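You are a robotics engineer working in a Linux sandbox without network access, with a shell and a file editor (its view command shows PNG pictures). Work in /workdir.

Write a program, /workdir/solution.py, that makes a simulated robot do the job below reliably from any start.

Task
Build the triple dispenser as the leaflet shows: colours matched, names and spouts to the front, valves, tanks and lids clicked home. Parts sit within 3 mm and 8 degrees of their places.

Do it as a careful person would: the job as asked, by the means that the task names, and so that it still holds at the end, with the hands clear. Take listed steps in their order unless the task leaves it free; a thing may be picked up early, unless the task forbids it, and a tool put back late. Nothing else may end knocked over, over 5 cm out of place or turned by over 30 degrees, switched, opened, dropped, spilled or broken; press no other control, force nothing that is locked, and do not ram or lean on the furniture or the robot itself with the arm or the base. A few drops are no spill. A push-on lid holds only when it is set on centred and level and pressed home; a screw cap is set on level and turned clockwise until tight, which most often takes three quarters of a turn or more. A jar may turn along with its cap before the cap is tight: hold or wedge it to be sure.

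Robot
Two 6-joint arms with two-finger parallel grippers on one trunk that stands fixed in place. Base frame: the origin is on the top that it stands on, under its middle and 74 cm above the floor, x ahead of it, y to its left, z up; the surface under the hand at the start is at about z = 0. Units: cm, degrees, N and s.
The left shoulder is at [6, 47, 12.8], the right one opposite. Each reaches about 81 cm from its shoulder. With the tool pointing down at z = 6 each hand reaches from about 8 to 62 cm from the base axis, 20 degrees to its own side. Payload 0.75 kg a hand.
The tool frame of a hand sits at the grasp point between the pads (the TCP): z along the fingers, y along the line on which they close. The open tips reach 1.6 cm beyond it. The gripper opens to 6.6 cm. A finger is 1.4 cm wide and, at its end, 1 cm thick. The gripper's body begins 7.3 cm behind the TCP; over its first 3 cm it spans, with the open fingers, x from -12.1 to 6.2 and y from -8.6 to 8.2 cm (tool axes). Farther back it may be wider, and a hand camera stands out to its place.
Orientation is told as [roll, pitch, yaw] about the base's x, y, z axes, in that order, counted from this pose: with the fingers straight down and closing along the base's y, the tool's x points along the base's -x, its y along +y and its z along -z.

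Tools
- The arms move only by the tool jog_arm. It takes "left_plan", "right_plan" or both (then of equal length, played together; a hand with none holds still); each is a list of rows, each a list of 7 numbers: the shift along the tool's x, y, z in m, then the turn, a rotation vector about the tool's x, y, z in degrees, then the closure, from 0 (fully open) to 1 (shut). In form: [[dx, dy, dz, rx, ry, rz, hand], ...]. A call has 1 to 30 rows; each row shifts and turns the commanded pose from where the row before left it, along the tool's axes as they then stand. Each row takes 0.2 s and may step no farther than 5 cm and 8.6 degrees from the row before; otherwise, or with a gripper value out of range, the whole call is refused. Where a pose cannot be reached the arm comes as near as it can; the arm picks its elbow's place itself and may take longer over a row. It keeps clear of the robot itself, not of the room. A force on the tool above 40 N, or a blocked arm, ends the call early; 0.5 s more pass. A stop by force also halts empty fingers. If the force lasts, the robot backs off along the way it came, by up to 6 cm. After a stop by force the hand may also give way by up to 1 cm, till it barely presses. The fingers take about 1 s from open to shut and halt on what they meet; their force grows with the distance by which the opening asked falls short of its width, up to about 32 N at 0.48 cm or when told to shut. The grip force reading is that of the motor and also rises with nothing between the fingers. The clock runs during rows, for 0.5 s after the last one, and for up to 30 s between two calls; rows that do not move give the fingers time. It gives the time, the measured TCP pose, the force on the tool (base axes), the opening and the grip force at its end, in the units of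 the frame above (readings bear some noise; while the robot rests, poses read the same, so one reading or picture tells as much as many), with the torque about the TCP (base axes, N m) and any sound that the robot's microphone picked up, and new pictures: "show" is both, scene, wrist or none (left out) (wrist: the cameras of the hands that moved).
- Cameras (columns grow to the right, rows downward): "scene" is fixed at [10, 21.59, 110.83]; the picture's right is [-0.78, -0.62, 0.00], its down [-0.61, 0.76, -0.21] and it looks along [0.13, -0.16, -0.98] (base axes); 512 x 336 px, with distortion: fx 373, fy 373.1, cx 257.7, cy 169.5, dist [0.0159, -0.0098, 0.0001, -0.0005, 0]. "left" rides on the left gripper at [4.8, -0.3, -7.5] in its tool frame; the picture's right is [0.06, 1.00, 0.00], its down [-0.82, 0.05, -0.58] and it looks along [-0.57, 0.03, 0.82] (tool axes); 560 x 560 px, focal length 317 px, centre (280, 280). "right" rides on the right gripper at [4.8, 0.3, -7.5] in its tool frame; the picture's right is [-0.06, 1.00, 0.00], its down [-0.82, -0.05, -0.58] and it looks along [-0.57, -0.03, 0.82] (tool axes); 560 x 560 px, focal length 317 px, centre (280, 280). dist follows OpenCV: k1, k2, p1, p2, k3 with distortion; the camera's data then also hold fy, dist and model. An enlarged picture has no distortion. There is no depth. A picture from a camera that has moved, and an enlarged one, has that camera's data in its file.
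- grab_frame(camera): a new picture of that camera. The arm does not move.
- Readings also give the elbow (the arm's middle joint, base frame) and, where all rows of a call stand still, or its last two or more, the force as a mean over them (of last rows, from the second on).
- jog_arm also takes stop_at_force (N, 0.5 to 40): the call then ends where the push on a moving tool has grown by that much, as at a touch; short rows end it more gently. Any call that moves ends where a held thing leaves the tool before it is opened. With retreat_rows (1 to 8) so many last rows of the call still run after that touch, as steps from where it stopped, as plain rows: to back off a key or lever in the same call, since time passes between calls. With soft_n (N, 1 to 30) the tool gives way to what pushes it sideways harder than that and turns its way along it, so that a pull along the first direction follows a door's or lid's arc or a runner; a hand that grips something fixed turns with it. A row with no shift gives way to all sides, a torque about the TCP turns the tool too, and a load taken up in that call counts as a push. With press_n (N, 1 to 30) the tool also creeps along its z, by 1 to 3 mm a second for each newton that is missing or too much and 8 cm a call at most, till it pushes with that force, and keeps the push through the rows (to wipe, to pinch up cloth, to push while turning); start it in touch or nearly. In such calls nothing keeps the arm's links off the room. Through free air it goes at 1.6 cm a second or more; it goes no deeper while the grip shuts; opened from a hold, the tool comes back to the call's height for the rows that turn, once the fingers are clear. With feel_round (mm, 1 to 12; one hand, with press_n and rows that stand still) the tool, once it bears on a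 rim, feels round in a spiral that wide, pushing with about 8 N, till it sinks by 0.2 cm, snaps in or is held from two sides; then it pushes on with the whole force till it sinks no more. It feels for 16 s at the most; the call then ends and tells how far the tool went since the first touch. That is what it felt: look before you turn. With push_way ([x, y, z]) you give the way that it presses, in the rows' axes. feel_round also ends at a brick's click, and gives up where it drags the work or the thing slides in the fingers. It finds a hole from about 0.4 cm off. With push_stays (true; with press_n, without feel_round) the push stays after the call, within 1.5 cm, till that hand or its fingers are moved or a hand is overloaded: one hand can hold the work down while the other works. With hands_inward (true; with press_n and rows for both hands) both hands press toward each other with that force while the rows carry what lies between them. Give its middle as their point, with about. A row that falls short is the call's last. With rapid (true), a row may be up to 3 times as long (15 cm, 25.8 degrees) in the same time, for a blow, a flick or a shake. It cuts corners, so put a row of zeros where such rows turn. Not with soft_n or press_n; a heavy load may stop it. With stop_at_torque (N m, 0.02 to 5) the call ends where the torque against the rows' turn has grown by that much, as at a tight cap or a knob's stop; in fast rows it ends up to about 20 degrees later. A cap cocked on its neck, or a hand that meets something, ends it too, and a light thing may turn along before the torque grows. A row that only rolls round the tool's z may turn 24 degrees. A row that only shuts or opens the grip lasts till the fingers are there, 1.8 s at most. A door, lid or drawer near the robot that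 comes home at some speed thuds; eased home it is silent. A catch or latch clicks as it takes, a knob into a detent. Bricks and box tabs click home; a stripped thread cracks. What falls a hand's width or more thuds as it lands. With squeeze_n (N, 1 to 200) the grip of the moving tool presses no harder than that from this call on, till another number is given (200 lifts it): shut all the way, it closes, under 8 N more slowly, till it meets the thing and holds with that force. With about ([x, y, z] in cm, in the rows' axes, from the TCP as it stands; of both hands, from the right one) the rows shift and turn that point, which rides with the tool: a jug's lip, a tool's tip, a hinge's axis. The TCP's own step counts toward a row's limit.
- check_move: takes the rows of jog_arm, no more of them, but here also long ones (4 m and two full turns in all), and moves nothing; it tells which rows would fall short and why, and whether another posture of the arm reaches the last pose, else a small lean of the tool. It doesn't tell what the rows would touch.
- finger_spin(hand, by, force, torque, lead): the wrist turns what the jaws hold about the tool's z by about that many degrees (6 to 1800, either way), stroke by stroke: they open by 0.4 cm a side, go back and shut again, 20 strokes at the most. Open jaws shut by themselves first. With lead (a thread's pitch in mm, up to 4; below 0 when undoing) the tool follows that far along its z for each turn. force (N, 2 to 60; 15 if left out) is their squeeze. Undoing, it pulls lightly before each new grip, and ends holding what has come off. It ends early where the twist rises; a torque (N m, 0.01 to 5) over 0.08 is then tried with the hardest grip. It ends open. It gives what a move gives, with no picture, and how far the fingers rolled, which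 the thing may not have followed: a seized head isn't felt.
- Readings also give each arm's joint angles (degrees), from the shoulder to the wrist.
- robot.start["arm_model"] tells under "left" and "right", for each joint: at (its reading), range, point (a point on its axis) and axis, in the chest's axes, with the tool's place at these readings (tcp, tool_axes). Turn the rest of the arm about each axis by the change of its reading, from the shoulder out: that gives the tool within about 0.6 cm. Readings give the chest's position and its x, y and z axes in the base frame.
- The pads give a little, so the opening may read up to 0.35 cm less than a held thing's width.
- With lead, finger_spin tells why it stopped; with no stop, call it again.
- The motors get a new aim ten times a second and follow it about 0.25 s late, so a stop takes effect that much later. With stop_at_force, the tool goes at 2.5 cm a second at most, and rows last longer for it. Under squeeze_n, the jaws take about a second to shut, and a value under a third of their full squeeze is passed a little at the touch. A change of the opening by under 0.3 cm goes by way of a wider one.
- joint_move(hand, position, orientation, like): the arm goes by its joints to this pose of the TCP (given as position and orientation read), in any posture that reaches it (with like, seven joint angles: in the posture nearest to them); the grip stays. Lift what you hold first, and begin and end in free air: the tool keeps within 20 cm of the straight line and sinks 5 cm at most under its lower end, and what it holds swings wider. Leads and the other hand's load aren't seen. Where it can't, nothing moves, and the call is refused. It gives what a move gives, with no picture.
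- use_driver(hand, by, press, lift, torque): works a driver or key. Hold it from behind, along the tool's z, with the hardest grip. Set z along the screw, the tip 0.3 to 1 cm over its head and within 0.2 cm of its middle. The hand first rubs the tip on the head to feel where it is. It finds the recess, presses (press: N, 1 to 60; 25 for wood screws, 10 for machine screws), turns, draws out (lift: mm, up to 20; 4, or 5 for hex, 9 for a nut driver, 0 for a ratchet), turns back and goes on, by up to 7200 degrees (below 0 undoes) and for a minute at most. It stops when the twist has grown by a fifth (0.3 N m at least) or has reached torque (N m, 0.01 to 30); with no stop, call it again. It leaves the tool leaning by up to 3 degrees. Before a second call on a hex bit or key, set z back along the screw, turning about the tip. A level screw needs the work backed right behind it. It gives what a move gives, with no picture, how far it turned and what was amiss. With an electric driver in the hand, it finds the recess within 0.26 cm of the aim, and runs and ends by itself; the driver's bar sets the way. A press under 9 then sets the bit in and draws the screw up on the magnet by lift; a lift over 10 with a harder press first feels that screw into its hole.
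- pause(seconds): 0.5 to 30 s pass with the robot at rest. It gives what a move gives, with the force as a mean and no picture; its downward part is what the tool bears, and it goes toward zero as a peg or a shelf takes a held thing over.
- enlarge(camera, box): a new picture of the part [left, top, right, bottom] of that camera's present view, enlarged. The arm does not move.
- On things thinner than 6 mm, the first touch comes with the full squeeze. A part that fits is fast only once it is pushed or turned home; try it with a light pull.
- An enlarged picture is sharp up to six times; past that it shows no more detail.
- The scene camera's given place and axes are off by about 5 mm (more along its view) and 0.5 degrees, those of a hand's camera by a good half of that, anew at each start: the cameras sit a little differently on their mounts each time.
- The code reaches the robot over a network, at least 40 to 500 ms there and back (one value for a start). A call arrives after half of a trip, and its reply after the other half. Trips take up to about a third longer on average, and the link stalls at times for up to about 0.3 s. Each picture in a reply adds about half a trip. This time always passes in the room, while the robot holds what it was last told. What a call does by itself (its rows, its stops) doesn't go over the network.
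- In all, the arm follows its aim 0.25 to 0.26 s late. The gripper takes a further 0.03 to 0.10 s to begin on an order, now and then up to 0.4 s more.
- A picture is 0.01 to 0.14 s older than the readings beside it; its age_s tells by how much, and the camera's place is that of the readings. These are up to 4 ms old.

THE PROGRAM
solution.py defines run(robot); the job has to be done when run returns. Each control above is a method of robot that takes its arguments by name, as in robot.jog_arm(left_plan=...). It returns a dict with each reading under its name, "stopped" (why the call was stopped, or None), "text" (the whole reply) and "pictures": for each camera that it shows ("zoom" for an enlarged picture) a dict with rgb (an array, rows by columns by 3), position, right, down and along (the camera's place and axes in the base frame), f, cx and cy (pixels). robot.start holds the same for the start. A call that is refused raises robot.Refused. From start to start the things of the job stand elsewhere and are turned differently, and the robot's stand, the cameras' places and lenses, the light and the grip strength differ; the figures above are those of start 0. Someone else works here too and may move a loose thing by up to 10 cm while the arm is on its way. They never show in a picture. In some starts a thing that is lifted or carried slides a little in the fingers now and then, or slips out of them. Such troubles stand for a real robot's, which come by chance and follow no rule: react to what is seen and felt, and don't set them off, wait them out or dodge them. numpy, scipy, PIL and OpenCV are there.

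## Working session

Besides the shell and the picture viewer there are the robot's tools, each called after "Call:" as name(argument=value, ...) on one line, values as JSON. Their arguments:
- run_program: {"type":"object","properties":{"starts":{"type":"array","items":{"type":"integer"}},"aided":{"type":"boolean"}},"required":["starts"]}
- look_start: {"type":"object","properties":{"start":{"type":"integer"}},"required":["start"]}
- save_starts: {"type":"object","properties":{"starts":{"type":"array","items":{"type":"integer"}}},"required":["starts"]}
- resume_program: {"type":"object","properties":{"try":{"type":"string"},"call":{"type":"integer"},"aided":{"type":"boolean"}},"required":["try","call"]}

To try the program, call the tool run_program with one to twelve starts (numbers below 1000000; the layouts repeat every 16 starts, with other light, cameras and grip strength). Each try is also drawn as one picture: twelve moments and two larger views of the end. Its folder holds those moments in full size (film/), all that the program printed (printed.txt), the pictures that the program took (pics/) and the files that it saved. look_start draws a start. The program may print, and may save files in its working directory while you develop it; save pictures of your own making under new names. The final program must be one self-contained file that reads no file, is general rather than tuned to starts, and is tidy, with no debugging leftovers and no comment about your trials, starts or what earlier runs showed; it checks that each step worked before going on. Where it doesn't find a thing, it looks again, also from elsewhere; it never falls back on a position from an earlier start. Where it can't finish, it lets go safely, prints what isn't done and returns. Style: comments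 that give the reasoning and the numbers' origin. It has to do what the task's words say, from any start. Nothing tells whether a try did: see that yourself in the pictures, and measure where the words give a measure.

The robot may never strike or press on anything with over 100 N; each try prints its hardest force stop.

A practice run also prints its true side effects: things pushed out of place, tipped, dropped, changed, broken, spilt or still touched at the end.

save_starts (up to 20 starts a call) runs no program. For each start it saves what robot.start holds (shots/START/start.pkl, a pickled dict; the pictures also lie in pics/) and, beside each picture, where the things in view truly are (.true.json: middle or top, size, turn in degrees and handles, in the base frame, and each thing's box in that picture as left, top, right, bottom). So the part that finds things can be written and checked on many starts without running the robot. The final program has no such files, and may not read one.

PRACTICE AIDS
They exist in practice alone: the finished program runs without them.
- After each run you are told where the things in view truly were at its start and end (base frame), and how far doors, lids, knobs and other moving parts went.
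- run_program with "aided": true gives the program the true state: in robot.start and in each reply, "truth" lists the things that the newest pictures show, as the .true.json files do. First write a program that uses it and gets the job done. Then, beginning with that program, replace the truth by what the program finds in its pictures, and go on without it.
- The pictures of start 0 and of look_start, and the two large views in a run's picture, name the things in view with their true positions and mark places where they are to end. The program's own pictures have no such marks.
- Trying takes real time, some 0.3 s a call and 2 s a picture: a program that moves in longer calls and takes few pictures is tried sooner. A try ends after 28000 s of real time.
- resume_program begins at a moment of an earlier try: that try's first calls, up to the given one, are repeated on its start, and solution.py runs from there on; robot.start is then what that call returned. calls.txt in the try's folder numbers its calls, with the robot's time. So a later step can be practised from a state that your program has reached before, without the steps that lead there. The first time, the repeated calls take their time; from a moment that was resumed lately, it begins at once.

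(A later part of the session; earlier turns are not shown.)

```bash
cd /workdir && cp solution_v9.py solution.py; grep -n "examine\|^==\|table\|TROUBLE\|DONE\|HEARD\|TEXT" runs/070_start269/detail.txt | cut -c1-190; echo; grep -n "examine\|^==\|TROUBLE\|DONE\|HEARD\|TEXT\|eased" runs/071_start264/detail.txt | cut -c1-190; grep -c . runs/069_start279/printed.txt; cat runs/069_start279/printed.txt
```

```text
1: = examine green plate [28.60  7.51  1.14] c160
8:   examined True 4 middle [26.74  9.25  2.52] tilt 0 resting False fallen True front True truth ([26.9, 9.1, 2.6], 0)
10:== green plate [26.74  9.25] left tilt 0 cost 0.6 -> [13.00 10.50] t298 c173 [-79.14  14.52 112.86   0.00  52.62  10.85]
11:      fit 5 table c176 54 0.93 [ 0.28 -0.62  0.30 -3.71 -0.34 -0.38] [0.06 0.04 0.16]
12:      fit 6 table c178 68 0.79 [ 0.27 -0.00 -0.13  0.33  0.79  0.74] [0.01 0.03 0.06]
32:DONE g.pla l0 relay 
33: = examine green plate [13.02 10.48  1.21] c197
40:   examined True 4 middle [13.05 10.55  1.20] tilt 0 resting True fallen False front True truth ([13.2, 10.6, 1.2], 0)
42:== green plate [13.05 10.55] left tilt 0 cost 0.0 -> green t375 c210 [-60.12  21.70  98.86   0.00  59.45  29.22]
43:      fit 11 table c212 55 1.00 [ 0.00 -0.05 -0.11  0.09  0.02 -0.00] [0.02 0.03 0.11]
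44:      fit 12 table c214 70 1.00 [-0.01 -0.10 -0.11  0.08  0.00 -0.05] [0.02 0.02 0.06]
77:DONE g.pla l0 wedge1

1: = examine green valve [60.58 21.96  6.27] c191
5:   examined False 2 middle [63.43 22.84  1.95] tilt 90 resting True fallen False front False truth ([35.2, 6.5, 5.4], 0)
6: = examine green valve [59.99  3.38  7.17] c204
10:   examined False 2 middle [62.00  0.90  2.23] tilt 90 resting True fallen False front False truth ([35.2, 6.5, 5.4], 0)
11: = examine green valve [-0.68 22.21  2.19] c242
18:   examined True 4 middle [-0.67 21.49  2.33] tilt 89 resting True fallen True front True truth ([-1.9, 21.4, 2.3], 90)
20:== green valve [-0.57 24.08] left tilt 8 cost 5.8 -> [13.63  6.37] t444 c254 [-51.70  30.88 110.14 -67.92  75.98 140.08]
41:DONE g.val l8 relay 
42: = examine green valve [13.13  6.09  2.69] c278
49:   examined True 4 middle [13.82  6.01  2.61] tilt 0 resting True fallen False front True truth ([13.2, 6.8, 2.6], 0)
51:== green valve [13.82  6.01] left tilt 0 cost 0.7 -> green t525 c293 [-45.84  21.52  93.97   0.00  64.51 -46.45]
82:   HEARD snap c318
85:DONE g.val l0 snap
87:== blue valve [32.24 53.00] left tilt -8 cost 0.8 -> blue t566 c320 [-39.75   8.51 113.95   6.61  51.62 -44.28]
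122:  eased 17.12 9.49
123:DONE b.val l-8 ease17>9
141:   HEARD snap c365
2
Trying again: the right arm ended early: stopped in row 16 (right hand): the held thing left the tool; the commanded pose is now the measured one.
The dispenser is built.
```

```bash
cd /workdir; cmp solution.py solution_v9.py && echo "solution.py is the build of run 069"; python3 -c "import ast;ast.parse(open('solution.py').read())"; grep -nE "open\(|pickle|truth|[Rr]un 0|start [0-9]" solution.py; sed -n 1,8p solution.py; cat runs/069_start*/printed.txt | sort | uniq -c | cut -c1-150
```

```text
solution.py is the build of run 069
"""Builds the triple dispenser in the leaflet's order: name plates, valves, seals, tanks, strainers, lids.

The arms' readings are off by more than the parts' half millimetre of play, so the hand cameras do the
measuring: the dispenser's base shows where a hand truly is, and one picture of base and held part together
gives the aim for each insertion. A part counts as fitted once its catch is heard or it is seen in its place.
Catches that let go again are pressed home anew, and parts that have been moved or dropped are sought afresh.
"""

     12 The dispenser is built.
      2 Trying again: the blue plate is not where it was.
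      1 Trying again: the blue valve is not where it was.
      1 Trying again: the orange plate is not where it was.
      1 Trying again: the right arm ended early: stopped in row 16 (right hand): the held thing left the tool; the commanded pose is now the measured 
      1 Trying again: there is no room for the hand at the blue valve.
```

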